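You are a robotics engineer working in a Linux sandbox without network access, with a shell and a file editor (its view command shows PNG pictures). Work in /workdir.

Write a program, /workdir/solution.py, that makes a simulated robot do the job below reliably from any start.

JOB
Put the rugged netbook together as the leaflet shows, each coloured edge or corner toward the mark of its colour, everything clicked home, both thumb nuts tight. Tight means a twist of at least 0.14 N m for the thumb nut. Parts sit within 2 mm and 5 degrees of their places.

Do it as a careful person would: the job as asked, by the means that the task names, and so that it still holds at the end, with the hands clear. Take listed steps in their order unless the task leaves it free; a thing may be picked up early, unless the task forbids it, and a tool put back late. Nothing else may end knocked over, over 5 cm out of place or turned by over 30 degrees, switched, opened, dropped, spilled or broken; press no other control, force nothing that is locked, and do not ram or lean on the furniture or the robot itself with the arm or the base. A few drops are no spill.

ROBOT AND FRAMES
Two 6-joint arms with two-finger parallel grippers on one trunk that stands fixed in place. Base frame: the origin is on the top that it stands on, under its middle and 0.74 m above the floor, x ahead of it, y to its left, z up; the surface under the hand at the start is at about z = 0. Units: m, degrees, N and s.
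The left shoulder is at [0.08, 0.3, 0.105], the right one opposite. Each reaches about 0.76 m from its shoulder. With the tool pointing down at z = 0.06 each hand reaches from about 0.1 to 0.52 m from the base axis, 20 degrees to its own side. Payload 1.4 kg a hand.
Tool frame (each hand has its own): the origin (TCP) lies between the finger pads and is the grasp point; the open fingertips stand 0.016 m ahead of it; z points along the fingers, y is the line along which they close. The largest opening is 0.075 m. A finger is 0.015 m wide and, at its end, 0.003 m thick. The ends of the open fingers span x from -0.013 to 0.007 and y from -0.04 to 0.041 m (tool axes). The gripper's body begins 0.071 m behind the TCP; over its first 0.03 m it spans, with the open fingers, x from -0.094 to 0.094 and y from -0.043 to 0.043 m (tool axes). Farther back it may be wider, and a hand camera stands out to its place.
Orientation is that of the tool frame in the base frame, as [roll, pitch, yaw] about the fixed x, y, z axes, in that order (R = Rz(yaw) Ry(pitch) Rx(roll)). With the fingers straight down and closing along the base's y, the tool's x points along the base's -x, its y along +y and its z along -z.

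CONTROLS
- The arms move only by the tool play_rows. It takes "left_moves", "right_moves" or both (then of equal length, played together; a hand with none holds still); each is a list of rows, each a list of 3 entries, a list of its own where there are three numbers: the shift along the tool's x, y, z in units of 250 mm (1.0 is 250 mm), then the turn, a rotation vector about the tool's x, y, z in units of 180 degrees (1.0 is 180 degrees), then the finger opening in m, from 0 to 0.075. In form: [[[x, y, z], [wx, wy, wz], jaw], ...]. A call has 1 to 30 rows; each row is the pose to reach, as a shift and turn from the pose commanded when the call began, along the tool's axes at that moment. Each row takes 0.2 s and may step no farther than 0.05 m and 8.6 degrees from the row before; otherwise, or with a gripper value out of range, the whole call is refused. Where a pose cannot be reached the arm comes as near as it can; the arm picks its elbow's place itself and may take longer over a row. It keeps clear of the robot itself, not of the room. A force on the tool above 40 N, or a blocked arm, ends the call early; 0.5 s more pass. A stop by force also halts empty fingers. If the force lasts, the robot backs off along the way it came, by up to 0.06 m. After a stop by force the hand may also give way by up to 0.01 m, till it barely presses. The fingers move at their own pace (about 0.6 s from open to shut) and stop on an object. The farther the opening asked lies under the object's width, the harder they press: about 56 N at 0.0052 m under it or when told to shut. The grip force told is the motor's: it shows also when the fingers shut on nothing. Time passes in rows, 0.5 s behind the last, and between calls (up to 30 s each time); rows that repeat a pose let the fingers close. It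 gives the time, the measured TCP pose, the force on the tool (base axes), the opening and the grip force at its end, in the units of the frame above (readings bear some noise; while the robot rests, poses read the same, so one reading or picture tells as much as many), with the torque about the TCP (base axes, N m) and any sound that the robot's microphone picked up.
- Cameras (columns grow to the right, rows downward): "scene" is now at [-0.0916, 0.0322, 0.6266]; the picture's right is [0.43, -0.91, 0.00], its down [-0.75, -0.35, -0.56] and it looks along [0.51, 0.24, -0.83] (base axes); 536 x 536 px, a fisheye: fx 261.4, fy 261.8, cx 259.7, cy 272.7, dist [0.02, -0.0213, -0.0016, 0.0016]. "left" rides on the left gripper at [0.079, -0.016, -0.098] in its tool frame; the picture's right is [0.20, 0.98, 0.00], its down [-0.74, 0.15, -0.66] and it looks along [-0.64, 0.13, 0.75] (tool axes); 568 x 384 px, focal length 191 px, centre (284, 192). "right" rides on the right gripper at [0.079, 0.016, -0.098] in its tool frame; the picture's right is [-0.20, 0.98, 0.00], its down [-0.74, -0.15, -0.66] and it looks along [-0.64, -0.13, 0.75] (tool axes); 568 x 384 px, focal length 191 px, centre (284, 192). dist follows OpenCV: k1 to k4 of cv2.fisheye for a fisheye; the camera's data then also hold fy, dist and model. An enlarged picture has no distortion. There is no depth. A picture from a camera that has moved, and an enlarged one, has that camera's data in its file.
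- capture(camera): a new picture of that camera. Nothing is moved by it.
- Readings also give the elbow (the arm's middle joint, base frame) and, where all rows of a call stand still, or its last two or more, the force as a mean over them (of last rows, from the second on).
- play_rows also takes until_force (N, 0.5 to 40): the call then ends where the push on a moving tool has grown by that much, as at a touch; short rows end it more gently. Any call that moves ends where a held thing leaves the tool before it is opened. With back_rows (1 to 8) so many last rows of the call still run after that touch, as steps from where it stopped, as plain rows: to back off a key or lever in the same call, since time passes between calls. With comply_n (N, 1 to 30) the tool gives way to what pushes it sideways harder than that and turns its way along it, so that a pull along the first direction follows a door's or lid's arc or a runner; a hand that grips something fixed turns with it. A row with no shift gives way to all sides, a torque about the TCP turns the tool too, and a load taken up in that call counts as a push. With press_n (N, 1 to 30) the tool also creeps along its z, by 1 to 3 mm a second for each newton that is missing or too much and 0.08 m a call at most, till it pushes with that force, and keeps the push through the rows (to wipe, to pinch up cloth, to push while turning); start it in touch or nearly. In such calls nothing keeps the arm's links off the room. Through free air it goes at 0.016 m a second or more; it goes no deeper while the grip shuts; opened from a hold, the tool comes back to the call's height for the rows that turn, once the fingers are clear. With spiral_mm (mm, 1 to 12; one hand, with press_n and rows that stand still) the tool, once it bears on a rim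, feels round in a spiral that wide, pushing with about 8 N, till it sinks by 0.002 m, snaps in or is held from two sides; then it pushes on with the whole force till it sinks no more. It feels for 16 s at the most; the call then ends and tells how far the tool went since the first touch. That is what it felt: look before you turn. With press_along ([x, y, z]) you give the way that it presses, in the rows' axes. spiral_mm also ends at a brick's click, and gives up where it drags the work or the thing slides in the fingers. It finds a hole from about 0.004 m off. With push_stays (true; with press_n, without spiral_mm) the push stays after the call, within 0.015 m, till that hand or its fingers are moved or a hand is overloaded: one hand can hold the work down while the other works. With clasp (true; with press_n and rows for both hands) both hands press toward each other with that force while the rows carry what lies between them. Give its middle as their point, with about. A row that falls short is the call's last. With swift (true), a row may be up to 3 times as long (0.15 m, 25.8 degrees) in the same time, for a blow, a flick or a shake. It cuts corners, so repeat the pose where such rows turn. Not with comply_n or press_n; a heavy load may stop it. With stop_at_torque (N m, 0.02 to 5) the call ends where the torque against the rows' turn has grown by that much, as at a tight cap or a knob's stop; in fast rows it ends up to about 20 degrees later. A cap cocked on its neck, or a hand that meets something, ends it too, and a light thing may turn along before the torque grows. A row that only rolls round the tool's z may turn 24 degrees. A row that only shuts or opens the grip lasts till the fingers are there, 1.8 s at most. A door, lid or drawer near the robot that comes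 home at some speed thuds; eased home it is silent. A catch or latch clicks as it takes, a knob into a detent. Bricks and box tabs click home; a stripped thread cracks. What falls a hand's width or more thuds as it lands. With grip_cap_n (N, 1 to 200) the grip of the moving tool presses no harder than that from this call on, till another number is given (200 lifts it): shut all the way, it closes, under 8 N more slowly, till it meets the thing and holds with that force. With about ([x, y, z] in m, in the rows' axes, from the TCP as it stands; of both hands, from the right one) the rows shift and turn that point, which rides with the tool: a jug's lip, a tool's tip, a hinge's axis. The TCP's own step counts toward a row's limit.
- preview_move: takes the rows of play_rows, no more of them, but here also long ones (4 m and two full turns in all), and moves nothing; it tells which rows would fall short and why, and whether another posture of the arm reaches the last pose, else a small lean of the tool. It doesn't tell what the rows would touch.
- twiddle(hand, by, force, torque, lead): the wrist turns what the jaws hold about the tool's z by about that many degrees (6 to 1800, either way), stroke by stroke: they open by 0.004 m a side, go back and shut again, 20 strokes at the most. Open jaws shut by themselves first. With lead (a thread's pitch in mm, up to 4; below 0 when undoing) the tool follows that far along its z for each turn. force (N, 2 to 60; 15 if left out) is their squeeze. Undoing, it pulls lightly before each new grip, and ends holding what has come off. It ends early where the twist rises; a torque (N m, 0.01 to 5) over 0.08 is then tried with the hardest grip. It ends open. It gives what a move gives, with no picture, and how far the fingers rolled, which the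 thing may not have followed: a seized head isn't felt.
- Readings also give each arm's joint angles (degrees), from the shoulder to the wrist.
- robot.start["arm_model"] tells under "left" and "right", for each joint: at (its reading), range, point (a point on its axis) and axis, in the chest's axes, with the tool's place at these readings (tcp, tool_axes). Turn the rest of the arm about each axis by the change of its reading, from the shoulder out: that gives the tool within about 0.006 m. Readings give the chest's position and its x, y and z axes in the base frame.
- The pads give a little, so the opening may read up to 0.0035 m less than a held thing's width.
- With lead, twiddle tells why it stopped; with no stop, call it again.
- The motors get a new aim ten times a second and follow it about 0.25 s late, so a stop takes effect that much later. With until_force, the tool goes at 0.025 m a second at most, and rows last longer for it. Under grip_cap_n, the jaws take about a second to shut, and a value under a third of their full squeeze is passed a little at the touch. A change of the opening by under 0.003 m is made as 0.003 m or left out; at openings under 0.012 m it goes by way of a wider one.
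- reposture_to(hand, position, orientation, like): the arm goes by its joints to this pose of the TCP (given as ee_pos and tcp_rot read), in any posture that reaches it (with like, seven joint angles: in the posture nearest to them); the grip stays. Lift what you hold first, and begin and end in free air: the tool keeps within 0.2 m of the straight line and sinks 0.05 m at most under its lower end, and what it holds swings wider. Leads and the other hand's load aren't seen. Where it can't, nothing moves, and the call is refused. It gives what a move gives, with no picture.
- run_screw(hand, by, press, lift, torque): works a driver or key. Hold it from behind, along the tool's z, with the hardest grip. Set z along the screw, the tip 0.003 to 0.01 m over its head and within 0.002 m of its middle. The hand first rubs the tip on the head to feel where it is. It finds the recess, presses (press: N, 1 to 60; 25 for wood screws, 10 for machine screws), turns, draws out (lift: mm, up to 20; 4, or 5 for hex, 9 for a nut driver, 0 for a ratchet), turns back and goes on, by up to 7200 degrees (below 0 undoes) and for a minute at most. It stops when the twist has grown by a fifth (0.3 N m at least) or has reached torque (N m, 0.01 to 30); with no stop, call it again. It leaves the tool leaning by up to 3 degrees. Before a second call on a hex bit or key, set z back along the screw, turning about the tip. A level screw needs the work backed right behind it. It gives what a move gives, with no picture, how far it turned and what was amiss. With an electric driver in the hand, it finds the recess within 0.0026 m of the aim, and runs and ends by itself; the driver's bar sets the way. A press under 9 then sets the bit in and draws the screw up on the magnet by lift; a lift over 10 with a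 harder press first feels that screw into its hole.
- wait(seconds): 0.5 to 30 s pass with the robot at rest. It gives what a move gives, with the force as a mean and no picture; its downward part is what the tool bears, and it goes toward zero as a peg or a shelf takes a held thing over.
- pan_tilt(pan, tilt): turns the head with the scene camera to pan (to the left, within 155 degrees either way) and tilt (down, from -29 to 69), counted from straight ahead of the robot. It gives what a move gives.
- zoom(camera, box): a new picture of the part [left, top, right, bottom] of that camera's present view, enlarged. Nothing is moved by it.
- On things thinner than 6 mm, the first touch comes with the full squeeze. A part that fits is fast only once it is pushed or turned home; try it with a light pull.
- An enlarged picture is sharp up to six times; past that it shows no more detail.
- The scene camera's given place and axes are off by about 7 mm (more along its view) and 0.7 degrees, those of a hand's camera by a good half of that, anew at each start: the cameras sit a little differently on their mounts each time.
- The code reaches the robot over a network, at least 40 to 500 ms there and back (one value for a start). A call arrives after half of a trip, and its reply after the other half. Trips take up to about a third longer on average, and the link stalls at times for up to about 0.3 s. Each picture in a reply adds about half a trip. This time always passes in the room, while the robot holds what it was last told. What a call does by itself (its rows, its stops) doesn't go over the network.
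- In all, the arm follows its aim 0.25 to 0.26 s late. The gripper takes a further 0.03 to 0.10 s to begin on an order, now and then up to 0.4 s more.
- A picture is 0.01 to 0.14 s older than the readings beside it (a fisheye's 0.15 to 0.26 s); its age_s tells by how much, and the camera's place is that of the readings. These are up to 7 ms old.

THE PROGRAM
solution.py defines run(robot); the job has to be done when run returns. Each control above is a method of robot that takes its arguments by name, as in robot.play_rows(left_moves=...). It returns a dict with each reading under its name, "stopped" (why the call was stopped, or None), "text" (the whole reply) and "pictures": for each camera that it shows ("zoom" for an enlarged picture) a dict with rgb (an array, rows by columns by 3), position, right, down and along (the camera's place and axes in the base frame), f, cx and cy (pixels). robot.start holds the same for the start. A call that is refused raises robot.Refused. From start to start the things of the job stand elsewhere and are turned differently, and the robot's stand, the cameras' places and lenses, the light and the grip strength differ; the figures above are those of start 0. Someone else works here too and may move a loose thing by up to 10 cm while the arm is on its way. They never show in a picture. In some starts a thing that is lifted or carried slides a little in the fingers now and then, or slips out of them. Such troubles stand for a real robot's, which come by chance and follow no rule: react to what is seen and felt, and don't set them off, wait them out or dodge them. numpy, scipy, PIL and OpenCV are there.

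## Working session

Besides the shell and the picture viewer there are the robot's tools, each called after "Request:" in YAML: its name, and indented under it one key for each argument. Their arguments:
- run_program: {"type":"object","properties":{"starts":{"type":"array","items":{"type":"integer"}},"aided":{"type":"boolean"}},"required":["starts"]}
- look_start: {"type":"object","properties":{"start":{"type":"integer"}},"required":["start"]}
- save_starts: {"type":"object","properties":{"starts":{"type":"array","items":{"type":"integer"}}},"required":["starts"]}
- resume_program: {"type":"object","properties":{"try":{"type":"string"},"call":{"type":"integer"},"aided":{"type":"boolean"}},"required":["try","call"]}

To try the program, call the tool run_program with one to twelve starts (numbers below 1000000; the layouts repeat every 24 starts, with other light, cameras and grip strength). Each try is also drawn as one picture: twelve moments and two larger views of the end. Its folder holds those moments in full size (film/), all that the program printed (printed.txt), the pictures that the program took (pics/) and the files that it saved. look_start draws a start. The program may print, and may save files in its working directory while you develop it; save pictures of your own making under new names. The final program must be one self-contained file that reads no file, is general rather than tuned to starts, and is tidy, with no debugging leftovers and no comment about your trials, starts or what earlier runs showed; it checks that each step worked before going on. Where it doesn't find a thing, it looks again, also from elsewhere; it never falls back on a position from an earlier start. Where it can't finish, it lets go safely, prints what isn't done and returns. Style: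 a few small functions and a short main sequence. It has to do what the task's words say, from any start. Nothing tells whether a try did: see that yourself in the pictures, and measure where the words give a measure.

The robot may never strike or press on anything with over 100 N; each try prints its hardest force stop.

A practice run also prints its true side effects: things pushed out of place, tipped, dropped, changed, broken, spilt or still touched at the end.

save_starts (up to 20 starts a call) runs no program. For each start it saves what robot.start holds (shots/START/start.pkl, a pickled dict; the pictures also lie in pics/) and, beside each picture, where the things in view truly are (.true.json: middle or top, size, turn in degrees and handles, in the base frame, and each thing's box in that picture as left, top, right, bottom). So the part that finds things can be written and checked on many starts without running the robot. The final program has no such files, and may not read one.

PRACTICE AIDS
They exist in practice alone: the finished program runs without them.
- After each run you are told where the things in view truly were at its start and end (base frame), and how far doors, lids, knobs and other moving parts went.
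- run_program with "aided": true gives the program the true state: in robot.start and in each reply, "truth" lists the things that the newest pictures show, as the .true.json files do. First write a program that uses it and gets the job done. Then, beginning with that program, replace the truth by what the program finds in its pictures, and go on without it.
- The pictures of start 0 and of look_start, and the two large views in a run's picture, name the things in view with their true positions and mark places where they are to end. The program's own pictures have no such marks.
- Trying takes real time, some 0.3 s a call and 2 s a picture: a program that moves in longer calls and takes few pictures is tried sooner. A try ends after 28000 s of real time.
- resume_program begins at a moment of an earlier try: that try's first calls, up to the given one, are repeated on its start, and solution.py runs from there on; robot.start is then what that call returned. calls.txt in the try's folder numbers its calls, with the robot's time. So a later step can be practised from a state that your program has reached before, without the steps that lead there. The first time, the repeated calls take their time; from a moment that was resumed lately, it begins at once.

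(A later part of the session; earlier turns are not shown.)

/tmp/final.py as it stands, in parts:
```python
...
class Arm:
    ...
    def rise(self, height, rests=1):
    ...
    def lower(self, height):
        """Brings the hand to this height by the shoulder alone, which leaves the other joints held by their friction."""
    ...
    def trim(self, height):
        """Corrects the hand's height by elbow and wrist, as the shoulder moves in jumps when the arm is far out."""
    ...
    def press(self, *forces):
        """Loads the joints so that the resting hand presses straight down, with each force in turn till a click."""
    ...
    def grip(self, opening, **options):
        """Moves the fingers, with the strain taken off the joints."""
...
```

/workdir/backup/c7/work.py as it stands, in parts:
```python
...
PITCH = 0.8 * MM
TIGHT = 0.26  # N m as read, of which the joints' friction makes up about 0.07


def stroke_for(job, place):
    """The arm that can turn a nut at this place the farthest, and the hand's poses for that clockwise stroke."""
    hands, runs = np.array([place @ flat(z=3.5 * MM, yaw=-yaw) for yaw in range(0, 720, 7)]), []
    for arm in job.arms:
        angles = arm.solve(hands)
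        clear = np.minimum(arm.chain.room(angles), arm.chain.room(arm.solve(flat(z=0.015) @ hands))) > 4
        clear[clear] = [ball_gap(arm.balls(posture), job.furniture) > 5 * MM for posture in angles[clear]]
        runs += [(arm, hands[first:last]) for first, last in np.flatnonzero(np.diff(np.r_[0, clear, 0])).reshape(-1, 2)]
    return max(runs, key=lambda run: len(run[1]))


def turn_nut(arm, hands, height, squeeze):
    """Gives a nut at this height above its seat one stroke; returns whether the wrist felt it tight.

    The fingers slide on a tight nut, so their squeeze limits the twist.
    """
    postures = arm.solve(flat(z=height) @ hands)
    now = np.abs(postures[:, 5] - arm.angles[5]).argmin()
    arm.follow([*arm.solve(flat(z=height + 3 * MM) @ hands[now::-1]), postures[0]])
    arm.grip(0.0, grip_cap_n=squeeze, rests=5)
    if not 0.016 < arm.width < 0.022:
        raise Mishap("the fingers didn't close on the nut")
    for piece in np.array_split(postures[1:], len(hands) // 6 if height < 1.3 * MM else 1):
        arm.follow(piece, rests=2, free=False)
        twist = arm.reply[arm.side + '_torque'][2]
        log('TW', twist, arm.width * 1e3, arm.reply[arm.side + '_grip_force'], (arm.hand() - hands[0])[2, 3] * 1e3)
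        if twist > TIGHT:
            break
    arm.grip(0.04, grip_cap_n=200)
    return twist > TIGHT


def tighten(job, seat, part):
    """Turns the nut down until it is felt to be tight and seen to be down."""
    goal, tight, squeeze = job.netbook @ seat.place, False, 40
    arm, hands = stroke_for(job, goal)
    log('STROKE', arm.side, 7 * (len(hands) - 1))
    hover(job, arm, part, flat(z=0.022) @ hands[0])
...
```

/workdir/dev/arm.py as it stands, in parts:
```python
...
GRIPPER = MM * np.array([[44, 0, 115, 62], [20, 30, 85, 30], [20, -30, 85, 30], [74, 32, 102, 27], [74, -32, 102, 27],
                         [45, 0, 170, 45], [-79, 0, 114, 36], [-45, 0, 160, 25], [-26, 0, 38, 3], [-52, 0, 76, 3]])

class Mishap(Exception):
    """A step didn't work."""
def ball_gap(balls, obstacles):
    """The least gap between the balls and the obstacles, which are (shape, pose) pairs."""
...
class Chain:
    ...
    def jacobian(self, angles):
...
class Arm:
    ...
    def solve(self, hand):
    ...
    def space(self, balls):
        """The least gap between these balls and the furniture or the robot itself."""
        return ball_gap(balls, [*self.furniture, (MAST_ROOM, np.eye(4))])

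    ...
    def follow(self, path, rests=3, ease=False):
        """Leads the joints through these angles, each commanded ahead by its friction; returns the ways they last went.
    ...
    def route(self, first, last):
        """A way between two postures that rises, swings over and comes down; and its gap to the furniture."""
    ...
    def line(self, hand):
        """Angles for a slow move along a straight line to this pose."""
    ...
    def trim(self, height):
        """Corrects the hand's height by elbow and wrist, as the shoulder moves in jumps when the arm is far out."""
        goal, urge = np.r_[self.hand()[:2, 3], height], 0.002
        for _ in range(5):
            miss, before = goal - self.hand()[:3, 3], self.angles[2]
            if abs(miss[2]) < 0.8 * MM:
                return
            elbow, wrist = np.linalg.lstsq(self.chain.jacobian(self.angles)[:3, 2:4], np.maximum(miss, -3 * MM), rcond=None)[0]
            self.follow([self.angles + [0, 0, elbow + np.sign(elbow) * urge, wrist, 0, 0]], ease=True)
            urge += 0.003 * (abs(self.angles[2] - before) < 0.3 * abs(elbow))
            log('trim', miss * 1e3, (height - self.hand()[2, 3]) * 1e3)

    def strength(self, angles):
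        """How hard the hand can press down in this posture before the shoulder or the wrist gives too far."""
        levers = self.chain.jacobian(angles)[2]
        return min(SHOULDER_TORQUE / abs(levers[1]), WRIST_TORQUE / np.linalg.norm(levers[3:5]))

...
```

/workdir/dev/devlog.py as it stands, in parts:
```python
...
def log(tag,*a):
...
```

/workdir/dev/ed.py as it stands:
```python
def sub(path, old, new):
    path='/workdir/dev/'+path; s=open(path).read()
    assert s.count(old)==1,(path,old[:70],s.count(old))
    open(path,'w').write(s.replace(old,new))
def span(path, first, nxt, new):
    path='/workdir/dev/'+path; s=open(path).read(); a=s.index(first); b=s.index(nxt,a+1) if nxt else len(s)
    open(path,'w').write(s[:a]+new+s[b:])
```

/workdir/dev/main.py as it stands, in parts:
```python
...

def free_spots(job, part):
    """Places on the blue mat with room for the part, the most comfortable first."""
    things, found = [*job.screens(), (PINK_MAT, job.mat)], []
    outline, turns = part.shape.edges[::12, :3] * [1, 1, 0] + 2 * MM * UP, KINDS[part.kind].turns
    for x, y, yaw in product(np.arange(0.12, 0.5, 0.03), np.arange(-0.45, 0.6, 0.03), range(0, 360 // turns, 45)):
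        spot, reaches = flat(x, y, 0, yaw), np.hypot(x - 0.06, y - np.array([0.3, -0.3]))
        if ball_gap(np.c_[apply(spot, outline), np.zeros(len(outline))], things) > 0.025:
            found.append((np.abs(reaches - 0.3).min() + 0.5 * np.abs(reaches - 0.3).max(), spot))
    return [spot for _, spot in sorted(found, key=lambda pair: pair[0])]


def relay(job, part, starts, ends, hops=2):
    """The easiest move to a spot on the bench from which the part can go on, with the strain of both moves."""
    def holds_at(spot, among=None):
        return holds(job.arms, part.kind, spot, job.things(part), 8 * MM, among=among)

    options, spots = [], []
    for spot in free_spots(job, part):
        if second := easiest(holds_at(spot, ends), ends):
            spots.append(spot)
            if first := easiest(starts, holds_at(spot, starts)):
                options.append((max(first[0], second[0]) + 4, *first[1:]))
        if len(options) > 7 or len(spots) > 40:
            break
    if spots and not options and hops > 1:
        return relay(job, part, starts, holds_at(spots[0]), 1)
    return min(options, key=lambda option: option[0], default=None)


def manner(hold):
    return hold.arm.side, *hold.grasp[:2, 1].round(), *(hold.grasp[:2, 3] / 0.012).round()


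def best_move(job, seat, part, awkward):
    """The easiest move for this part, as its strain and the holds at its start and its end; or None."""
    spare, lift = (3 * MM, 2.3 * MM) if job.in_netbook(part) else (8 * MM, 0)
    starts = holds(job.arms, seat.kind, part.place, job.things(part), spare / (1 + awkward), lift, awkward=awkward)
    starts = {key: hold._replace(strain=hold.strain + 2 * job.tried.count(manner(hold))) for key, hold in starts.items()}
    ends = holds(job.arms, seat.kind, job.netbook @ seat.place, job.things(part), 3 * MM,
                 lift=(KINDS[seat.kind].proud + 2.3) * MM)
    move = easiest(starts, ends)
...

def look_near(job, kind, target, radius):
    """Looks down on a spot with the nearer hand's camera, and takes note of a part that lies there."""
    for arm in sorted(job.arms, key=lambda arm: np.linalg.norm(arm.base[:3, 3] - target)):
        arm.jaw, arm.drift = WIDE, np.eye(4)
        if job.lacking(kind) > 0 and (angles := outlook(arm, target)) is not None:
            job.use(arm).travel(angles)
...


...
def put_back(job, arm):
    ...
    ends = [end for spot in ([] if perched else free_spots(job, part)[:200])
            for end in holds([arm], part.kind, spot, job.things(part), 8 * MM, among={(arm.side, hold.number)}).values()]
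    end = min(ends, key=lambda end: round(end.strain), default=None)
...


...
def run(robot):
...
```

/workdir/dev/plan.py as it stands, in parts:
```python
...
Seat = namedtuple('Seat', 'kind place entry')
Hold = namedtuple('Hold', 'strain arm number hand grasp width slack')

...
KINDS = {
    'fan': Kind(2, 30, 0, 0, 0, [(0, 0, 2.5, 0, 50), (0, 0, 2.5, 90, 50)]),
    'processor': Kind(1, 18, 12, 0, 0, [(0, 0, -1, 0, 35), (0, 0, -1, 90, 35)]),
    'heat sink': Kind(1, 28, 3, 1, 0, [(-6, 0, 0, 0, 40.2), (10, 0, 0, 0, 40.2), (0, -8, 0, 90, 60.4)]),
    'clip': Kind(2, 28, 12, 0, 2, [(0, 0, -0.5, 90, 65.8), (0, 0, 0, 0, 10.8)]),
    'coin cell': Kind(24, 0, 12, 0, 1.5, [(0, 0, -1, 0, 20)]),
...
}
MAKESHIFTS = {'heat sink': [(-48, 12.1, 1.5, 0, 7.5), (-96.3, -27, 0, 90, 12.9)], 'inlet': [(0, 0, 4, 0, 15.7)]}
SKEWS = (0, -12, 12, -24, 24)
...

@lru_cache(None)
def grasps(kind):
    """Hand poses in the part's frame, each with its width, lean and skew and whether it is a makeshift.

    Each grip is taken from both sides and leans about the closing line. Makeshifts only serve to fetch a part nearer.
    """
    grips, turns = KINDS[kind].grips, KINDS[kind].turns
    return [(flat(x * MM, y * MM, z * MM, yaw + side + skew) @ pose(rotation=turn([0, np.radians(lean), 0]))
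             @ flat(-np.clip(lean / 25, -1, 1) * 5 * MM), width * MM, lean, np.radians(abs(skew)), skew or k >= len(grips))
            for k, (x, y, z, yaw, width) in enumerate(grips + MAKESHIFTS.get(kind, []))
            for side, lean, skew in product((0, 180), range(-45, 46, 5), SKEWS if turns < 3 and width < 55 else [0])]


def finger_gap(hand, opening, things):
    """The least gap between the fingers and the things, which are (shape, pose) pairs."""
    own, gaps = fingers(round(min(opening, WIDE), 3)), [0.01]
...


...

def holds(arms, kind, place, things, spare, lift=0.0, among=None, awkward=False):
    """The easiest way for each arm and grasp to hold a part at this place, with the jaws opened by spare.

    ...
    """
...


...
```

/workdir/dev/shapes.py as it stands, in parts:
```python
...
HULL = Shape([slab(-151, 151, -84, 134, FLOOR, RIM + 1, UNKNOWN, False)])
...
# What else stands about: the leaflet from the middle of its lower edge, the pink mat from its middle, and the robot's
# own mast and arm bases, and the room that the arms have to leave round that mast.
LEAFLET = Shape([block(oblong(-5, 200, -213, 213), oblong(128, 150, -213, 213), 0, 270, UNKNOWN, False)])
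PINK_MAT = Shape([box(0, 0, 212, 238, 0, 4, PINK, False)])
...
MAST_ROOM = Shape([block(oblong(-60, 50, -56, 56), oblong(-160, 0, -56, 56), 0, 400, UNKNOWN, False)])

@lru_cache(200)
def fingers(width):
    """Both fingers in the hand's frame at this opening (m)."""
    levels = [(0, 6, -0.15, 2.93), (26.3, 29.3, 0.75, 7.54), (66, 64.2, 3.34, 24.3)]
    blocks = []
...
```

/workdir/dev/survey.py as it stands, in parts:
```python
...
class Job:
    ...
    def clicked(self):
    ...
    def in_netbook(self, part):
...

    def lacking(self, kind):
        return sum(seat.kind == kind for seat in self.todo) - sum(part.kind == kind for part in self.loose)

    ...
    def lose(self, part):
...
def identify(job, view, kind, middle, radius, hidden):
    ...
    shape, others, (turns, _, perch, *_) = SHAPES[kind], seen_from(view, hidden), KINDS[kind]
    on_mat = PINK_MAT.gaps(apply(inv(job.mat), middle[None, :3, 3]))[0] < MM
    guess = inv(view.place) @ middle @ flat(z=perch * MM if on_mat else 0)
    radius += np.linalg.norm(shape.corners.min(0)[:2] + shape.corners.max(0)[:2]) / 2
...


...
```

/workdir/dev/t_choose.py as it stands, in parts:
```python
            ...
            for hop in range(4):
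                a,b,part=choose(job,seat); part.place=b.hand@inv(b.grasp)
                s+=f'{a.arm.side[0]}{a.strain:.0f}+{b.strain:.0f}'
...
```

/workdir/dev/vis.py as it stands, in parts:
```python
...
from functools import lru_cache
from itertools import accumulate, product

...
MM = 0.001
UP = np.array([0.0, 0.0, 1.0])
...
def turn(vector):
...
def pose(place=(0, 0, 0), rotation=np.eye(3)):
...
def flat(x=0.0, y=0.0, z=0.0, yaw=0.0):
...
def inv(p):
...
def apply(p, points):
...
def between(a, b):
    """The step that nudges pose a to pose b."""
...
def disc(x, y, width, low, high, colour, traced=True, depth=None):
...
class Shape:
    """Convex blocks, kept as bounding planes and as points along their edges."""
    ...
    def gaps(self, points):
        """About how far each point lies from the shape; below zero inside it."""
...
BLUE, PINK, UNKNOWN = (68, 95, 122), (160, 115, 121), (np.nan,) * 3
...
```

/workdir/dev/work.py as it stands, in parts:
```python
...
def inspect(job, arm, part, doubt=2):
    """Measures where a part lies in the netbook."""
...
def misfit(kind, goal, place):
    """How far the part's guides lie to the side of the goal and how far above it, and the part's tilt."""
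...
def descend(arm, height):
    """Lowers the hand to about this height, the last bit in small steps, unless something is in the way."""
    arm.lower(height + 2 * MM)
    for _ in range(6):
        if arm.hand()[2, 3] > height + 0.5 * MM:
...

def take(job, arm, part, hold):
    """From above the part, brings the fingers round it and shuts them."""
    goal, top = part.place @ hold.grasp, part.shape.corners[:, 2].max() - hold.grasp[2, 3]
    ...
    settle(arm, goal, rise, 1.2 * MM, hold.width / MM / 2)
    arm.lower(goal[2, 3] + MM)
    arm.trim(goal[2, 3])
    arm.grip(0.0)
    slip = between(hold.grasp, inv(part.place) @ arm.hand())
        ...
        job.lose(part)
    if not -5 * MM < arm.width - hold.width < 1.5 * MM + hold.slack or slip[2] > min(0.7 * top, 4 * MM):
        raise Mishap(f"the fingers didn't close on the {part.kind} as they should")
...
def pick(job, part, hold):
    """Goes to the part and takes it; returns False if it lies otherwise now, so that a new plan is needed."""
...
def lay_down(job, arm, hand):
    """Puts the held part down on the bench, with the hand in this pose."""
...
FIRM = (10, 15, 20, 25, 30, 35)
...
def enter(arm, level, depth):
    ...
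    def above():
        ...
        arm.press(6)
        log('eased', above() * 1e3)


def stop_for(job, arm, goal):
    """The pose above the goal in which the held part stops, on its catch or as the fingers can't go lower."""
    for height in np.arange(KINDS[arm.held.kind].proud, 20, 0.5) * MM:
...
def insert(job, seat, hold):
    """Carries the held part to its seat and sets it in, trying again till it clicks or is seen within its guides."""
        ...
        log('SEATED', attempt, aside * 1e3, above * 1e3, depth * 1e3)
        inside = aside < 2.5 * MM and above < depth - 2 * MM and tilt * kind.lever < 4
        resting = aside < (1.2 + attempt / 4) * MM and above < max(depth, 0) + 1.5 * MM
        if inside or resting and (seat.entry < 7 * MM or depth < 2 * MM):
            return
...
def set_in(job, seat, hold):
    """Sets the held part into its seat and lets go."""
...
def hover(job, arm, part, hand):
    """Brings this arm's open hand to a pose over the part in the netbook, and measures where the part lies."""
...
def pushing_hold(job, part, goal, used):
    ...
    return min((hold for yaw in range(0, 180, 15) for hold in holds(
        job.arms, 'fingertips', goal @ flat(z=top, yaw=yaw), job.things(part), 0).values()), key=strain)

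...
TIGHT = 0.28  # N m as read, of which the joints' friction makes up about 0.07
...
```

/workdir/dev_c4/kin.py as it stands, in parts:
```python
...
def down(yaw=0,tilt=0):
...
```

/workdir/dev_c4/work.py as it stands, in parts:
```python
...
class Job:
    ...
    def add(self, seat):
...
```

```bash
cd /workdir/dev; mkdir -p ../backup/c13a; cp vis.py shapes.py arm.py plan.py survey.py work.py main.py ../backup/c13a/; cat > /tmp/e1.py <<'EOF'
import sys; sys.path.insert(0,'/workdir/dev')
from ed import *
# ---- shapes / arm
sub('shapes.py', """# own mast and arm bases, and the room that the arms have to leave round that mast.""",
 """# own mast and arm bases, and the room that an arm has to leave round that mast and round the other arm's base.""")
sub('shapes.py', """

@lru_cache(200)
def fingers""", """BASE_ROOM = Shape([disc(0, 0, 180, 0, 250, UNKNOWN, False)])


@lru_cache(200)
def fingers""")
sub('arm.py', """[45, 0, 170, 45], [-79, 0, 114, 36], [-45, 0, 160, 25], [-26, 0, 38, 3], [-52, 0, 76, 3]])""",
 """[45, 0, 170, 45], [-82, 16, 117, 22], [-82, -16, 117, 22], [-45, 0, 160, 25], [-26, 0, 38, 3],
                         [-52, 0, 76, 3]])""")
sub('arm.py', """        return ball_gap(balls, [*self.furniture, (MAST_ROOM, np.eye(4))])""",
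 """        return ball_gap(balls, [*self.furniture, (MAST_ROOM, np.eye(4)), (BASE_ROOM, flat(*self.base[:2, 3] * [1, -1]))])""")
span('arm.py', "        goal, urge = np.r_[self.hand()[:2, 3], height], 0.002", "    def strength(", """        goal = np.r_[self.hand()[:2, 3], height]
        for tolerance in np.linspace(0.8, 1.6, 5) * MM:
            miss = goal - self.hand()[:3, 3]
            if abs(miss[2]) < tolerance:
                return
            elbow, wrist = np.linalg.lstsq(self.chain.jacobian(self.angles)[:3, 2:4], np.maximum(miss, -3 * MM), rcond=None)[0]
            aim = self.angles + [0, 0, elbow + np.sign(elbow) * 0.0015, wrist, 0, 0]
            self.follow([aim], ease=True)
            self.sag[2] = np.clip(self.sag[2] + np.clip(0.6 * (aim[2] - self.angles[2]), -0.007, 0.007), -0.02, 0.02)
            log('trim', miss * 1e3, (height - self.hand()[2, 3]) * 1e3)

""")
# ---- plan
sub('plan.py', "Hold = namedtuple('Hold', 'strain arm number hand grasp width slack')", "Hold = namedtuple('Hold', 'strain arm key hand grasp width slack leeway')")
sub('plan.py', "[(0, 0, -0.5, 90, 65.8), (0, 0, 0, 0, 10.8)]),", "[(0, 0, 0, 0, 10.8)]),")
sub('plan.py', """MAKESHIFTS = {'heat sink': [(-48, 12.1, 1.5, 0, 7.5), (-96.3, -27, 0, 90, 12.9)], 'inlet': [(0, 0, 4, 0, 15.7)]}""",
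"""MAKESHIFTS = {'heat sink': [(-48, 12.1, 1.5, 0, 7.5), (-96.3, -27, 0, 90, 12.9)], 'inlet': [(0, 0, 4, 0, 15.7)],
              'clip': [(0, 0, -0.5, 90, 65.8)]}""")
span('plan.py', "@lru_cache(None)\ndef grasps", "def finger_gap", '''@lru_cache(None)
def grasps(kind):
    """Arrays of hand poses in the part's frame, of their widths, leans and skews, and of whether they are makeshifts.

    Each grip is taken from both sides and leans about the closing line. Makeshifts only serve to fetch a part nearer.
    """
    grips, turns = KINDS[kind].grips, KINDS[kind].turns
    found = [(flat(x * MM, y * MM, z * MM, yaw + side + skew) @ pose(rotation=turn([0, np.radians(lean), 0]))
              @ flat(-np.clip(lean / 25, -1, 1) * 5 * MM), width * MM, lean, np.radians(abs(skew)), skew != 0 or k >= len(grips))
             for k, (x, y, z, yaw, width) in enumerate(grips + MAKESHIFTS.get(kind, []))
             for side, lean, skew in product((0, 180), range(-45, 46, 5), SKEWS if turns < 3 and width < 55 else [0])]
    return [np.array(column) for column in zip(*found)]


''')
span('plan.py', "def holds(", None, '''def holds(arms, kind, place, things, spare, lift=0.0, leeway=0.0, partners=None):
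    """Yields the easiest way for each arm and grasp to hold a part at this place, with the jaws opened by spare.

    In the netbook, where the fingers may have to stay higher, lift tells by how much. With leeway, holds may be makeshifts
    and use up that much of the margin round the furniture. With partners, only their arms and grasps are tried.
    """
    (poses, widths, leans, skews, makeshifts), turns, options, done = grasps(kind), KINDS[kind].turns, [], set()
    hands = np.array([place @ flat(yaw=360 * k / turns) @ poses for k in range(turns)])
    for arm in arms:
        angles = arm.solve(hands)
        room = np.minimum(arm.chain.room(angles), arm.chain.room(arm.solve(flat(z=0.02) @ hands)) + 2)
        strains = (6 / np.maximum(room, 1) + (leans / 15) ** 2 * (1 + KINDS[kind].weight * (lift > 0))
                   + np.maximum(0.8 - angles[..., 2], 0) * 7 + 8 * skews)
        options += [(strains[k, n], arm, (arm.side, n), hands[k, n], angles[k, n]) for k, n in np.argwhere(room > 3)
                    if ((arm.side, n) in partners if partners is not None else leeway or not makeshifts[n])]
    for strain, arm, key, hand, angles in sorted(options, key=lambda o: o[0] + (partners[o[2]].strain if partners else 0)):
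        if key in done:
            continue
        grasp, width, skew, balls = poses[key[1]], widths[key[1]], skews[key[1]], arm.balls(angles, loaded=False)[:-2]
        slack, clearance = width / np.cos(skew) - width + 0.016 * np.tan(skew), (balls[:, 2] - balls[:, 3]).min()
        space = min(arm.space(balls), clearance) if clearance > 0 else -1
        gap = finger_gap(flat(z=lift) @ hand, width + slack + spare, things) if space > -leeway else 0
        if gap > 0.2 * MM and ball_gap(balls[balls[:, 3] > 0.01], things) > -5 * MM:
            crowding = 12 * MM / (gap + 2 * MM) + (0.01 / (space + 0.004) if space > 0 else 2.5 - 2 * space / MM)
            done.add(key)
            yield Hold(strain + crowding, arm, key, hand, grasp, width, slack, leeway)


@lru_cache(None)
def route_gap(arm, *angles):
    return arm.route(arm.ready, np.array(angles))[0]


def reachable(hold):
    return route_gap(hold.arm, *hold.arm.solve(hold.hand)) > -1.3 * hold.leeway - 2 * MM


def paired(partners, others):
    """The first of the other holds whose partner of the same arm and grasp can be reached, as a move; or None."""
    return next((Move(partners[hold.key].strain + hold.strain, partners[hold.key], hold) for hold in others
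                 if hold.key in partners and reachable(partners[hold.key])), None)
''')
sub('plan.py', "slack leeway')\n", "slack leeway')\nMove = namedtuple('Move', 'strain start end')\n")
# ---- main
span('main.py', "def free_spots", "def look_near", '''def free_spots(job, part):
    """Places on the blue mat with room for the part, the most comfortable first."""
    things, found = [*job.furniture, (HULL, job.netbook), *job.things(part)[1:], (PINK_MAT, job.mat)], []
    outline, turns = part.shape.edges[::12, :3] * [1, 1, 0] + 2 * MM * UP, KINDS[part.kind].turns
    for x, y, yaw in product(np.arange(0.12, 0.5, 0.03), np.arange(-0.45, 0.6, 0.03), range(0, 360 // turns, 45)):
        spot, reaches = flat(x, y, 0, yaw), np.hypot(x - 0.06, y - np.array([0.3, -0.3]))
        if ball_gap(np.c_[apply(spot, outline), np.zeros(len(outline))], things) > 0.025:
            found.append((np.abs(reaches - 0.3).min() + 0.5 * np.abs(reaches - 0.3).max(), spot))
    return [spot for _, spot in sorted(found, key=lambda pair: pair[0])]


def easiest(moves):
    return min(filter(None, moves), key=lambda move: move.strain, default=None)


def relay(job, part, starts, ends, spots, hops):
    """The easiest move to a spot on the bench from which the part can go on to one of the ends in so many hops."""
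    def holds_at(spot, partners=None):
        return holds(job.arms, part.kind, spot, job.things(part), 8 * MM, partners=partners)

    if hops > 1:
        last = islice((spot for spot in spots if paired(ends, holds_at(spot, ends))), 0, 30, 10)
        return easiest(relay(job, part, starts, {hold.key: hold for hold in holds_at(spot)}, spots, hops - 1) for spot in last)
    moves = (first._replace(strain=max(first.strain, second.strain) + 4) for spot in spots
             if (first := paired(starts, holds_at(spot, starts))) and (second := paired(ends, holds_at(spot, ends))))
    return easiest(islice(moves, 10))


def distrust(job, hold):
    """What is added to a hold's strain for being like those with which this step has gone wrong."""
    return sum(1.5 + 2 * (np.abs(hold.grasp - other.grasp)[:2, 1].max() < 0.7 and hold.width == other.width)
               + 3 * (np.abs(between(hold.hand, other.hand) * [8, 8, 8, 1, 1, 1]).max() < 0.45)
               for other in job.tried if other.arm is hold.arm)


def best_move(job, seat, part, leeway):
    """The easiest move for this part, straight to the seat or by way of the bench; or None."""
    spare, lift = (3 * MM, 2.3 * MM) if job.in_netbook(part) else (8 * MM, 0)
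    starts = {hold.key: hold._replace(strain=hold.strain + distrust(job, hold)) for hold in holds(
        job.arms, seat.kind, part.place, job.things(part), spare / 2 if leeway else spare, lift, leeway)}
    ends = {hold.key: hold for hold in holds(
        job.arms, seat.kind, job.netbook @ seat.place, job.things(part), 3 * MM, (KINDS[seat.kind].proud + 2.3) * MM)}
    move = paired(starts, sorted((ends[key] for key in ends if key in starts), key=lambda end: end.strain + starts[end.key].strain))
    log('direct', seat.kind, len(starts), len(ends), move and move.strain)
    if (not move or move.strain > 12) and paired(starts, starts.values()):
        spots = free_spots(job, part)
        move = easiest([move, relay(job, part, starts, ends, spots, 1)]) or relay(job, part, starts, ends, spots, 2)
    return move


def choose(job, seat):
    """The part to take for the seat and its move, which may end at a spot on the bench."""
    parts = [part for part in job.loose if part.kind == seat.kind]
    parts = [part for part in parts if job.in_netbook(part)] or parts
    for leeway in (0, 8 * MM, 22 * MM):
        if options := [(part, move) for part in parts if (move := best_move(job, seat, part, leeway))]:
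            return min(options, key=lambda option: option[1].strain)
    job.lose(parts[0])
    raise Mishap(f"no way is found to bring the {seat.kind} to its seat")


def bring(job, seat):
    """Moves a part one step toward the seat: into it, or to a spot on the bench."""
    part, (_, start, end) = choose(job, seat)
    log('=====', seat.kind, start.arm.side, start.width * 1e3, 'strain', start.strain, end.strain, 'lean', np.degrees(np.arccos(min(1, end.hand[2, 2]))))
    job.tried.append(start)
    part.seated = np.linalg.norm(between(job.netbook @ seat.place, part.place)[:2]) < 4 * MM  # unless it can be taken
    if pick(job, part, start):
        part.place, part.seated = end.hand @ inv(end.grasp), False
        if job.in_netbook(part):
            return set_in(job, seat, end)
        lay_down(job, end.arm, part.place @ end.arm.grasp)
    job.tried.pop()


''')
sub('main.py', """            for end in holds([arm], part.kind, spot, job.things(part), 8 * MM, among={(arm.side, hold.number)}).values()]""",
"""            for end in holds([arm], part.kind, spot, job.things(part), 8 * MM, partners={hold.key: hold})]""")
sub('work.py', """        job.arms, 'fingertips', goal @ flat(z=top, yaw=yaw), job.things(part), 0).values()), key=strain)""",
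"""        job.arms, 'fingertips', goal @ flat(z=top, yaw=yaw), job.things(part), 0)), key=strain)""")
EOF
python3 /tmp/e1.py; head -14 vis.py; sed -i 's/^from itertools import accumulate, product/from itertools import accumulate, islice, product/' vis.py; grep -n itertools vis.py
sed -i 's/a,b,part=choose(job,seat)/part,(_,a,b)=choose(job,seat)/' t_choose.py
(time python3 t_choose.py 028_start12 028_start15) 2>&1 | cut -c1-600 & (python3 t_choose.py 028_start17 028_start10) 2>&1 | cut -c1-600; wait
```

```text
from collections import namedtuple
from contextlib import suppress
from functools import lru_cache
from itertools import accumulate, product

import cv2
import numpy as np
from scipy.spatial.transform import Rotation

MM = 0.001
UP = np.array([0.0, 0.0, 1.0])


# ---------------------------------------------------------------- poses (4 x 4 matrices)
4:from itertools import accumulate, islice, product
028_start12 fan:l2+3 proc:l1+3 heat:r1+1>r6+12 clip:r2+2>l2+2/l50 coin:l3+6/l47 wire:l2+4/l71 memo:l2+3/l59 memo:l5+5/l71 spea:r3+2>l3+4(17s) spea:r2+3 inle:r2+4 disk:l9+9>r2+3 cove:l2+2 nut:l2+1/245 nut:r2+3/252 batt:l2+3/l39 foot:l2+5/l50 foot:l2+2/l40 foot:l2+2/l45 foot:l2+2/l31 117s
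028_start15 fan:l2+3 proc:l5+4 heat:r2+2>l1+3 clip:r2+3/l33 coin:r4+6/l31 wire:r3+5/l47 memo:r1+3/l36 memo:r2+3/l40 spea:r2+3 spea:r7+8 inle:r3+4 disk:l4+4>r2+2 cove:l2+2>l2+1 nut:r2+2/238 nut:r2+2/245 batt:l1+3/l28 foot:l1+3/l65 foot:l2+2/l33 foot:l4+4/r46 foot:l4+4/r29 148s

real	4m26.548s
user	4m27.954s
sys	0m0.186s
028_start17 fan:l2+4 proc:l1+3 heat:r4+12 clip:r2+2>l3+4/l52 coin:l3+6/l48 wire:l2+4/l71 memo:l1+3/l63 memo:l5+4/l71 spea:l2+2>l3+5 spea:r2+2 inle:l2+3 disk:l2+2 cove:l2+2 nut:l2+1/245 nut:r2+3/252 batt:l1+3/l40 foot:l2+4/l50 foot:l4+2/l41 foot:l7+7/l46 foot:l19+9/l32 123s
028_start10 fan:l2+3 proc:l1+3 heat:r1+3>l1+3 clip:r2+6/l39 coin:r2+7/l37 wire:l2+3/l57 memo:l2+3/l45 memo:r3+4/l52 spea:r2+2>l2+3 spea:r7+6 inle:l2+3 disk:l10+8>l3+3 cove:l2+1 nut:r2+3/245 nut:r1+2/252 batt:l2+3/l32 foot:l2+3/l71 foot:l2+2/l34 foot:l2+3/l36(15s) foot:l10+9/l26 143s
```

```bash
cd /workdir/dev; cat > /tmp/e2.py <<'EOF'
import sys; sys.path.insert(0,'/workdir/dev')
from ed import *
span('main.py', "def distrust(", "    move = paired(starts, sorted(", '''def rated(job, found):
    """The holds by arm and grasp, with more strain for those that are like one that has gone wrong at the same place."""
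    def distrust(hold, other):
        apart, same_grip = between(hold.hand, other.hand), abs(hold.grasp[:3, 1] @ other.grasp[:3, 1]) > 0.7
        near = hold.arm is other.arm and np.linalg.norm(apart[:3]) < 0.06
        return near * (1.5 + 2 * same_grip + 3 * (np.linalg.norm(apart[3:]) < 0.4))

    return {hold.key: hold._replace(strain=hold.strain + sum(distrust(hold, other) for other in job.tried)) for hold in found}


def best_move(job, seat, part, leeway):
    """The easiest move for this part, straight to the seat or by way of the bench; or None."""
    things, (spare, lift) = job.things(part), (3 * MM, 2.3 * MM) if job.in_netbook(part) else (8 * MM, 0)
    starts = rated(job, holds(job.arms, seat.kind, part.place, things, spare / 2 if leeway else spare, lift, leeway))
    ends = rated(job, holds(job.arms, seat.kind, job.netbook @ seat.place, things, 3 * MM, (KINDS[seat.kind].proud + 2.3) * MM))
''')
sub('main.py', """        if job.in_netbook(part):
            return set_in(job, seat, end)
""", """        if job.in_netbook(part):
            job.tried[-1] = end
            return set_in(job, seat, end)
""")
# descend / take
sub('work.py', """    arm.lower(height + 2 * MM)
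    for _ in range(6):""", """    if arm.hand()[2, 3] > height + 2 * MM:
        arm.lower(height + 2 * MM)
    for _ in range(6):""")
sub('work.py', """    arm.lower(goal[2, 3] + MM)
    arm.trim(goal[2, 3])
    arm.grip(0.0)""", """    touch = 1.5 * MM * (top < 5 * MM and not job.in_netbook(part) and not job.on_mat(part.place))
    arm.lower(goal[2, 3] + MM - touch)
    arm.trim(goal[2, 3] - touch)
    arm.grip(0.0)""")
sub('work.py', "or slip[2] > min(0.7 * top, 4 * MM):", "or slip[2] > 4 * MM:")
sub('work.py', '''    """From above the part, brings the fingers round it and shuts them."""''',
 '''    """From above the part, brings the fingers round it and shuts them; for a thin part they go down to the bench."""''')
sub('survey.py', """    def lacking(self, kind):""", """    def on_mat(self, place):
        return PINK_MAT.gaps(apply(inv(self.mat), place[None, :3, 3] * [1, 1, 0]))[0] < MM

    def lacking(self, kind):""")
sub('survey.py', """    on_mat = PINK_MAT.gaps(apply(inv(job.mat), middle[None, :3, 3]))[0] < MM
""", """    on_mat = job.on_mat(middle)
""")
# enter / insert
sub('work.py', """        log('eased', above() * 1e3)
""", """        log('eased', above() * 1e3)
    if 3 * MM < above() < depth - 5 * MM:
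        arm.press(*FIRM[:2])
        log('forced', above() * 1e3)
""")
sub('work.py', """        inside = aside < 2.5 * MM and above < depth - 2 * MM and tilt * kind.lever < 4
""", """        if seat.kind == 'foot' and aside < 3 * MM:
            arm.press(*FIRM)
        limit = (4 + attempt) * MM if later else depth - max(2 - attempt / 3, 1) * MM
        inside = aside < 2.5 * MM and above < limit and tilt * kind.lever < 4
""")
sub('work.py', "        if inside or resting and (seat.entry < 7 * MM or depth < 2 * MM):", "        if job.clicked() or inside or resting and (seat.entry < 7 * MM or depth < 2 * MM):")
# nuts
span('work.py', "TIGHT = ", None, '''TIGHT = 0.26  # N m as read, of which the joints' friction makes up about 0.07


def stroke_for(job, place):
    """The arm that can turn a nut at this place the farthest, and the hand's poses for that clockwise stroke."""
    hands, runs = np.array([place @ flat(z=3 * MM, yaw=-yaw) @ flat(-2 * MM) for yaw in range(0, 720, 7)]), []
    for arm in job.arms:
        angles = arm.solve(hands)
        clear = np.minimum(arm.chain.room(angles), arm.chain.room(arm.solve(flat(z=0.015) @ hands))) > 4
        clear[clear] = [arm.space(arm.balls(posture)) > 5 * MM for posture in angles[clear]]
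        runs += [(arm, hands[first:last]) for first, last in np.flatnonzero(np.diff(np.r_[0, clear, 0])).reshape(-1, 2)]
    return max(runs, key=lambda run: len(run[1]))


def turn_nut(arm, hands, squeeze):
    """Gives a nut one stroke, piece by piece; returns whether the wrist felt it tight.

    The fingers slide on a tight nut, so their squeeze limits the twist.
    """
    postures = arm.solve(hands)
    now = np.abs(postures[:, 5] - arm.angles[5]).argmin()
    arm.follow([*arm.solve(flat(z=2 * MM) @ hands[now::-1]), postures[0]], ease=True)
    arm.trim(hands[0, 2, 3])
    arm.grip(0.0, grip_cap_n=squeeze, rests=4)
    for piece in np.array_split(postures[1:], len(hands) // 4):
        if not 0.016 < arm.width < 0.022:
            raise Mishap("the fingers aren't round the nut")
        arm.follow(piece, rests=1)
        twist = arm.reply[arm.side + '_torque'][2]
        log('TW', twist, arm.width * 1e3, arm.reply[arm.side + '_grip_force'], (arm.hand() - hands[0])[2, 3] * 1e3)
        if twist > TIGHT:
            break
    arm.grip(0.04, grip_cap_n=200)
    return twist > TIGHT


def tighten(job, seat, part):
    """Turns the nut down until it has been felt to be tight in two strokes, and is seen to be down."""
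    goal, felt = job.netbook @ seat.place, 0
    arm, hands = stroke_for(job, goal)
    log('STROKE', arm.side, 7 * (len(hands) - 1))
    hover(job, arm, part, flat(z=0.022) @ hands[0])
    for squeeze in (36, 36, 36, 42, 48, 56):
        aside, height, _ = misfit('nut', goal, part.place)
        log('NUT', felt, aside * 1e3, height * 1e3)
        if aside > 3 * MM:
            part.seated = False
            raise Mishap("the nut isn't on its stud")
        if felt > 1 and height < 2 * MM:
            return
        arm.jaw, felt = 0.04, min(felt, 1)
        try:
            for _ in range(230 // len(hands)):
                felt += felt < 2 and turn_nut(arm, hands, squeeze)
        except Mishap as trouble:
            print(trouble)
            log('MISHAP nut', trouble)
            arm.grip(0.04, grip_cap_n=200)
        part.place = goal @ flat(z=0 if felt else max(height - 3.5 * MM, 0))
        arm.rise(goal[2, 3] + 0.024 - arm.hand()[2, 3], rests=3)
        inspect(job, arm, part, 4)
    raise Mishap("the nut doesn't get tight")
''')
EOF
python3 /tmp/e2.py; grep -n "def gaps" -A14 vis.py; grep -h " TW " ../runs/028_start1[027]/log.txt ../runs/028_start15/log.txt | awk '{printf "%s ", $3} END{print ""}' | fold -w 200; grep -h -E " (NUT|STROKE) " ../runs/028_start*/log.txt | cut -c1-60
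```

```text
136:    def gaps(self, points):
137-        """About how far each point lies from the shape; below zero inside it."""
138-        beyond = points.astype(np.float32) @ self.planes[:, :3].T - self.planes[:, 3]
139-        return np.maximum.reduceat(beyond, self.first, axis=1).min(1)
140-
141-
142-# ---------------------------------------------------------------- fitting a shape to pictures
143-
144-class View:
145-    """One picture without distortion. Points are given in the camera's frame."""
146-
147-    def __init__(self, picture):
148-        self.f, self.centre = picture['f'], np.array([picture['cx'], picture['cy']]) - 0.5
149-        self.rgb = cv2.GaussianBlur(picture['rgb'].astype(np.float32), (0, 0), 0.6)
150-        self.size = np.array(self.rgb.shape[1::-1])
0.12 0.07 0.11 0.18 0.21 0.18 0.07 0.08 0.05 0.07 0.09 0.10 0.08 0.04 0.07 0.11 0.11 0.09 0.08 0.07 0.07 0.11 0.08 0.07 0.06 0.08 0.10 0.15 0.09 0.11 0.09 0.06 0.10 0.12 0.04 0.06 0.09 0.05 0.07 0.07 
0.09 0.10 0.06 0.10 0.09 0.07 0.09 0.10 0.09 0.06 0.07 0.07 0.07 0.07 0.08 0.07 0.06 0.21 0.47 0.10 0.14 0.11 0.20 0.25 0.34 0.22 0.31 0.04 0.09 0.08 0.08 0.06 0.10 0.06 0.10 0.10 0.06 0.13 0.12 0.09 
0.10 0.10 0.12 0.14 0.05 0.07 0.03 0.08 0.13 0.17 0.13 0.08 0.06 0.06 0.08 0.17 0.16 0.03 0.10 0.09 0.11 0.14 0.11 0.07 0.06 0.10 0.10 0.10 0.06 0.06 0.05 0.07 0.08 0.10 0.10 0.08 0.02 0.06 0.10 0.11 
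0.06 0.10 0.10 0.11 0.21 0.18 0.44 0.40 0.09 0.04 0.08 0.07 0.10 0.06 0.10 0.14 0.16 0.13 0.08 0.07 0.07 0.10 0.07 0.10 0.11 0.09 0.15 0.14 0.06 0.04 0.11 0.06 0.10 0.08 0.10 0.10 0.07 0.10 0.11 0.08 
0.05 0.10 0.10 0.08 0.07 0.07 0.04 0.13 0.08 0.11 0.08 0.07 0.11 0.09 0.11 0.15 0.30 0.19 0.16 0.14 0.26 0.50 0.29 0.07 0.06 0.13 0.10 0.09 0.11 0.10 0.04 0.07 0.12 0.04 0.08 0.08 0.09 0.14 0.08 0.10 
0.14 0.08 0.09 0.10 0.07 0.05 0.11 0.09 0.08 0.08 0.11 0.10 0.08 0.07 0.07 0.10 0.09 0.13 0.06 0.10 0.08 0.10 0.08 0.08 0.05 0.09 0.13 0.08 0.15 0.10 0.10 0.06 0.10 0.10 0.07 0.13 0.20 0.44 0.05 0.17 
0.21 0.26 0.29 0.04 0.07 0.11 0.12 0.10 0.15 0.11 0.08 0.08 0.12 0.11 0.17 0.05 0.08 0.08 0.15 0.10 0.09 0.11 0.09 0.13 0.14 0.11 0.11 0.09 0.09 0.10 0.16 0.07 0.11 0.07 0.08 0.10 0.09 0.08 0.15 0.08 
0.09 0.09 0.08 0.11 0.06 0.08 0.06 0.09 0.10 0.07 0.06 0.09 0.07 0.09 0.08 0.11 0.09 0.10 0.08 0.11 0.46 0.34 0.11 0.10 0.08 0.13 0.07 0.06 0.08 0.04 0.04 0.08 0.07 0.06 0.09 0.09 0.10 0.06 0.09 0.08 
0.10 0.11 0.12 0.11 0.07 0.10 0.06 0.11 0.07 0.13 0.08 0.05 0.06 0.09 0.05 0.12 0.09 0.11 0.12 0.06 0.10 0.06 0.09 0.10 0.08 0.08 0.09 0.07 0.08 0.08 0.07 0.07 0.07 0.09 0.07 0.09 0.37 0.13 0.25 0.38 
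0.09 0.10 0.04 0.05 0.05 0.07 0.06 0.08 0.08 0.04 0.04 0.09 0.11 0.05 0.09 0.09 0.07 0.09 0.10 0.09 0.05 0.00 0.04 0.07 0.07 0.10 0.06 0.07 0.09 0.06 0.03 0.06 0.07 0.08 0.08 0.06 0.07 0.05 0.08 0.07 
0.08 0.05 0.06 0.08 0.11 0.08 0.09 0.25 0.32 0.38 0.04 0.08 0.08 0.09 0.09 0.05 0.03 0.08 0.06 0.05 0.05 0.07 0.11 0.09 0.12 0.06 0.06 0.01 0.02 0.10 0.05 0.05 0.09 0.08 0.05 0.07 0.08 0.06 0.03 0.07 
0.07 0.05 0.06 0.04 0.04 0.09 0.11 0.10 0.07 0.09 0.10 0.04 0.06 0.06 0.06 0.10 0.09 0.10 0.06 0.06 0.05 0.08 0.04 0.03 0.07 0.09 0.33 0.37 
1564/2277 STROKE left 238
1584/2301 NUT False 1.00 4.84
1752/2731 NUT False 0.61 1.73
1884/2994 STROKE left 238
1901/3008 NUT False 1.29 1.05
1952/3107 STROKE left 238
1967/3121 NUT False 1.37 0.93
1991/3164 STROKE left 238
2008/3179 NUT False 1.24 0.95
2034/3221 STROKE left 238
2049/3234 NUT False 1.08 0.81
2093/3308 NUT True 0.40 0.26
2157/3398 STROKE left 238
2175/3415 NUT False 0.55 4.35
2345/3774 NUT False 0.56 1.04
2477/4078 STROKE left 238
2494/4094 NUT False 0.81 0.72
2514/4136 NUT True 0.19 0.52
1654/2528 STROKE left 231
1654/2530 NUT False 0.32 4.76
1835/2907 NUT False 0.50 1.28
1998/3213 STROKE left 231
2012/3226 NUT False 0.82 1.17
2059/3310 NUT True 0.48 0.22
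2351/3805 STROKE left 245
2360/3818 NUT False 0.74 4.47
2532/4220 NUT False 1.03 1.21
2666/4527 NUT True 0.66 0.22
1955/2877 STROKE left 231
1972/2896 NUT False 0.35 4.68
2134/3181 NUT False 0.24 1.85
2262/3385 NUT True 0.10 0.55
2406/3629 STROKE right 238
2417/3641 NUT False 0.26 4.57
2602/4000 NUT False 0.20 2.43
2737/4245 NUT True 0.40 1.12
1728/2363 STROKE left 238
1731/2368 NUT False 1.34 4.98
1920/2856 NUT False 0.68 1.67
2068/3149 NUT True 0.17 0.26
2143/3257 STROKE left 245
2165/3280 NUT False 0.06 4.35
2360/3674 NUT False 0.96 1.25
2504/3981 NUT True 0.42 -0.19
```

```bash
cd /workdir/dev; ls ../runs/028_start15/ ; grep -E " (TW|NUT|MISHAP|trim) " ../runs/028_start15/log.txt | awk -F/ '$1>1780 && $1<2070' | cut -c1-110; cat ../runs/028_start15/printed.txt | tail -5
```

```text
calls.txt
film
film.png
log.txt
meta.pkl
ov
pics
printed.txt
solution.py
texts.txt
views.pkl
1803/2675 MISHAP no way is found to bring the cover to its seat
1866/2779 MISHAP no way is found to bring the cover to its seat
1929/2833 trim [ 0.    0.   -1.07] -0.75
1972/2896 NUT False 0.35 4.68
1978/2901 trim [0.   0.   2.78] 0.18
1982/2910 TW 0.09 17.50 31.90 -0.84
1985/2916 TW 0.10 17.50 32.10 -1.20
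1988/2923 TW 0.04 17.50 32.50 -0.13
1991/2929 TW 0.05 17.50 32.30 0.07
1993/2935 TW 0.05 17.50 31.90 0.08
2007/2948 trim [0.  0.  1.1] 0.29
2011/2958 TW 0.07 17.80 32.40 -0.93
2014/2965 TW 0.06 17.80 33.10 -1.07
2017/2973 TW 0.08 17.80 33.00 -0.23
2019/2979 TW 0.08 17.80 32.90 0.25
2022/2986 TW 0.04 17.80 32.70 0.29
2038/3005 TW 0.04 17.80 32.20 -0.91
2041/3011 TW 0.09 17.80 31.90 -0.79
2044/3018 TW 0.11 17.80 31.50 0.12
2046/3025 TW 0.05 17.80 32.00 0.07
2049/3031 TW 0.09 17.80 31.70 0.28
2065/3053 TW 0.09 17.80 32.90 -0.61
2068/3060 TW 0.07 17.80 32.10 -0.50
no way is found to bring the cover to its seat
no way is found to bring the cover to its seat
no way is found to bring the cover to its seat
no way is found to bring the cover to its seat
GAVEUP cover
```

```bash
cd /workdir/dev; for r in 028_start12 028_start10 028_start17; do echo $r; grep -E " (TW|NUT|MISHAP|STROKE) " ../runs/$r/log.txt | awk '{ if ($2=="TW") { split($1,p,"/"); if (p[1]-last>8) printf " | "; last=p[1]; printf "%s(%.1f) ", $3, $4} else {print ""; print substr($0,1,100)} }' | awk '/NUT False.* (4|5)\./{skip=1; print; next} skip{skip=0; next} {print}' | grep -v "^$" | grep -A40 -m1 STROKE | cut -c1-420; done; grep -i -E "nut" ../runs/028_start10/texts.txt | head -5 | cut -c1-300
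```

```text
028_start12
1654/2528 STROKE left 231
1654/2530 NUT False 0.32 4.76
1835/2907 NUT False 0.50 1.28
 | 0.11(17.6) 0.08(17.6) 0.05(17.6) 0.10(17.6) 0.10(17.6)  | 0.08(17.6) 0.07(17.6) 0.07(17.6) 0.04(17.6) 0.13(17.6)  | 0.08(17.6) 0.11(17.6) 0.08(17.6) 0.07(17.6) 0.11(17.6)  | 0.09(17.6) 0.11(17.6) 0.15(17.6) 0.30(17.6) 
1986/3195 MISHAP the left arm was stopped: stopped in row 12 (left hand): the held thing left the to
1998/3213 STROKE left 231
2012/3226 NUT False 0.82 1.17
 | 0.19(18.8) 0.16(18.4) 0.14(18.2) 0.26(18.6) 0.50(18.8)  | 0.29(18.8) 
2059/3310 NUT True 0.48 0.22
2264/3675 MISHAP the nut doesn't go into its seat
2351/3805 STROKE left 245
2360/3818 NUT False 0.74 4.47
2532/4220 NUT False 1.03 1.21
 | 0.10(18.8) 0.08(18.8) 0.10(18.8) 0.08(18.8) 0.08(18.6) 0.05(18.4)  | 0.09(18.6) 0.13(18.6) 0.08(18.6) 0.15(18.6) 0.10(18.6) 0.10(18.6)  | 0.06(17.8) 0.10(17.8) 0.10(17.6) 0.07(17.6) 0.13(17.6) 0.20(17.6)  | 0.44(17.8)  | 0.05(17.8) 0.17(18.8) 0.21(18.8) 0.26(18.8) 0.29(18.8) 
2666/4527 NUT True 0.66 0.22
2740/4669 MISHAP the battery doesn't lie in its seat
2794/4730 MISHAP the fingers didn't close on the battery as they should
2836/4788 MISHAP the fingers didn't close on the battery as they should
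2865/4832 MISHAP the battery doesn't lie in its seat
2912/4882 MISHAP the fingers didn't close on the battery as they should
2954/4929 MISHAP the fingers didn't close on the battery as they should
2998/4982 MISHAP the fingers didn't close on the battery as they should
3045/5039 MISHAP the fingers didn't close on the battery as they should
3140/5167 MISHAP the fingers didn't close on the foot as they should
028_start10
1564/2277 STROKE left 238
1584/2301 NUT False 1.00 4.84
1752/2731 NUT False 0.61 1.73
 | 0.09(18.4) 0.05(17.7) 0.07(17.6) 0.07(17.6) 0.09(17.6) 0.10(17.5)  | 0.06(17.7) 0.10(17.7) 0.09(17.6) 0.07(17.6) 0.09(17.6) 0.10(17.6)  | 0.09(17.7) 0.06(17.6) 0.07(17.7) 0.07(17.6) 0.07(17.6) 0.07(17.6) 
1869/2971 MISHAP the left arm was stopped: stopped in row 5 (left hand): the force on the tool passe
1884/2994 STROKE left 238
1901/3008 NUT False 1.29 1.05
 | 0.08(17.6) 0.07(17.5) 0.06(17.5) 0.21(17.5) 0.47(17.9)  | 0.10(13.9) 
1941/3090 MISHAP the left arm was stopped: stopped in row 5 (left hand): the held thing left the too
1952/3107 STROKE left 238
1967/3121 NUT False 1.37 0.93
 | 0.14(13.8) 
1980/3145 MISHAP the left arm was stopped: stopped in row 5 (left hand): the held thing left the too
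1991/3164 STROKE left 238
2008/3179 NUT False 1.24 0.95
 | 0.11(14.2) 
2022/3203 MISHAP the left arm was stopped: stopped in row 5 (left hand): the held thing left the too
2034/3221 STROKE left 238
2049/3234 NUT False 1.08 0.81
 | 0.20(18.9) 0.25(18.9) 0.34(18.8)  | 0.22(18.9) 0.31(18.6) 
2093/3308 NUT True 0.40 0.26
2157/3398 STROKE left 238
2175/3415 NUT False 0.55 4.35
2345/3774 NUT False 0.56 1.04
 | 0.07(18.6) 0.06(18.5) 0.10(18.5) 0.10(17.7) 0.10(17.6) 0.06(17.6)  | 0.06(18.6) 0.05(18.6) 0.07(18.5) 0.08(18.4) 0.10(17.7) 0.10(17.6)  | 0.08(18.6) 0.02(18.6) 0.06(18.5) 0.10(18.5) 0.11(17.7) 0.06(17.6)  | 0.10(17.8) 0.10(17.7) 0.11(17.7) 0.21(17.7) 0.18(14.3) 
2462/4055 MISHAP the left arm was stopped: stopped in row 1 (left hand): the held thing left the too
2477/4078 STROKE left 238
2494/4094 NUT False 0.81 0.72
 | 0.44(17.9)  | 0.40(17.9) 
2514/4136 NUT True 0.19 0.52
2842/4794 MISHAP the foot doesn't go into its seat
3144/5399 MISHAP the foot doesn't go into its seat
028_start17
1728/2363 STROKE left 238
1731/2368 NUT False 1.34 4.98
1920/2856 NUT False 0.68 1.67
 | 0.08(17.5) 0.09(17.5) 0.09(17.5) 0.08(17.5) 0.11(17.5) 0.06(17.5)  | 0.08(17.7) 0.06(17.5) 0.09(17.5) 0.10(17.5) 0.07(17.5) 0.06(17.5)  | 0.09(17.5) 0.07(17.5) 0.09(17.5) 0.08(17.5) 0.11(17.5) 0.09(17.5)  | 0.10(17.5) 0.08(17.5) 0.11(17.5) 0.46(18.0)  | 0.34(18.5) 
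2068/3149 NUT True 0.17 0.26
2143/3257 STROKE left 245
2165/3280 NUT False 0.06 4.35
2360/3674 NUT False 0.96 1.25
 | 0.12(17.7) 0.06(17.7) 0.10(17.7) 0.06(17.7) 0.09(17.7) 0.10(17.7)  | 0.08(19.0) 0.08(18.7) 0.09(18.7) 0.07(18.7) 0.08(18.7) 0.08(18.5)  | 0.07(18.7) 0.07(18.7) 0.07(18.7) 0.09(18.7) 0.07(18.7) 0.09(18.7)  | 0.37(17.7)  | 0.13(18.7) 0.25(19.0) 0.38(18.5) 
2504/3981 NUT True 0.42 -0.19
2544/4022 MISHAP the left arm was stopped: stopped in row 5 (left hand): the held thing left the too
3047/4836 MISHAP no way is found to bring the foot to its seat
3074/4874 MISHAP no way is found to bring the foot to its seat
3105/4913 MISHAP no way is found to bring the foot to its seat
3137/4955 MISHAP no way is found to bring the foot to its seat
3169/4999 MISHAP no way is found to bring the foot to its seat
3204/5044 MISHAP no way is found to bring the foot to its seat
3236/5088 MISHAP no way is found to bring the foot to its seat
3268/5128 MISHAP no way is found to bring the foot to its seat
```

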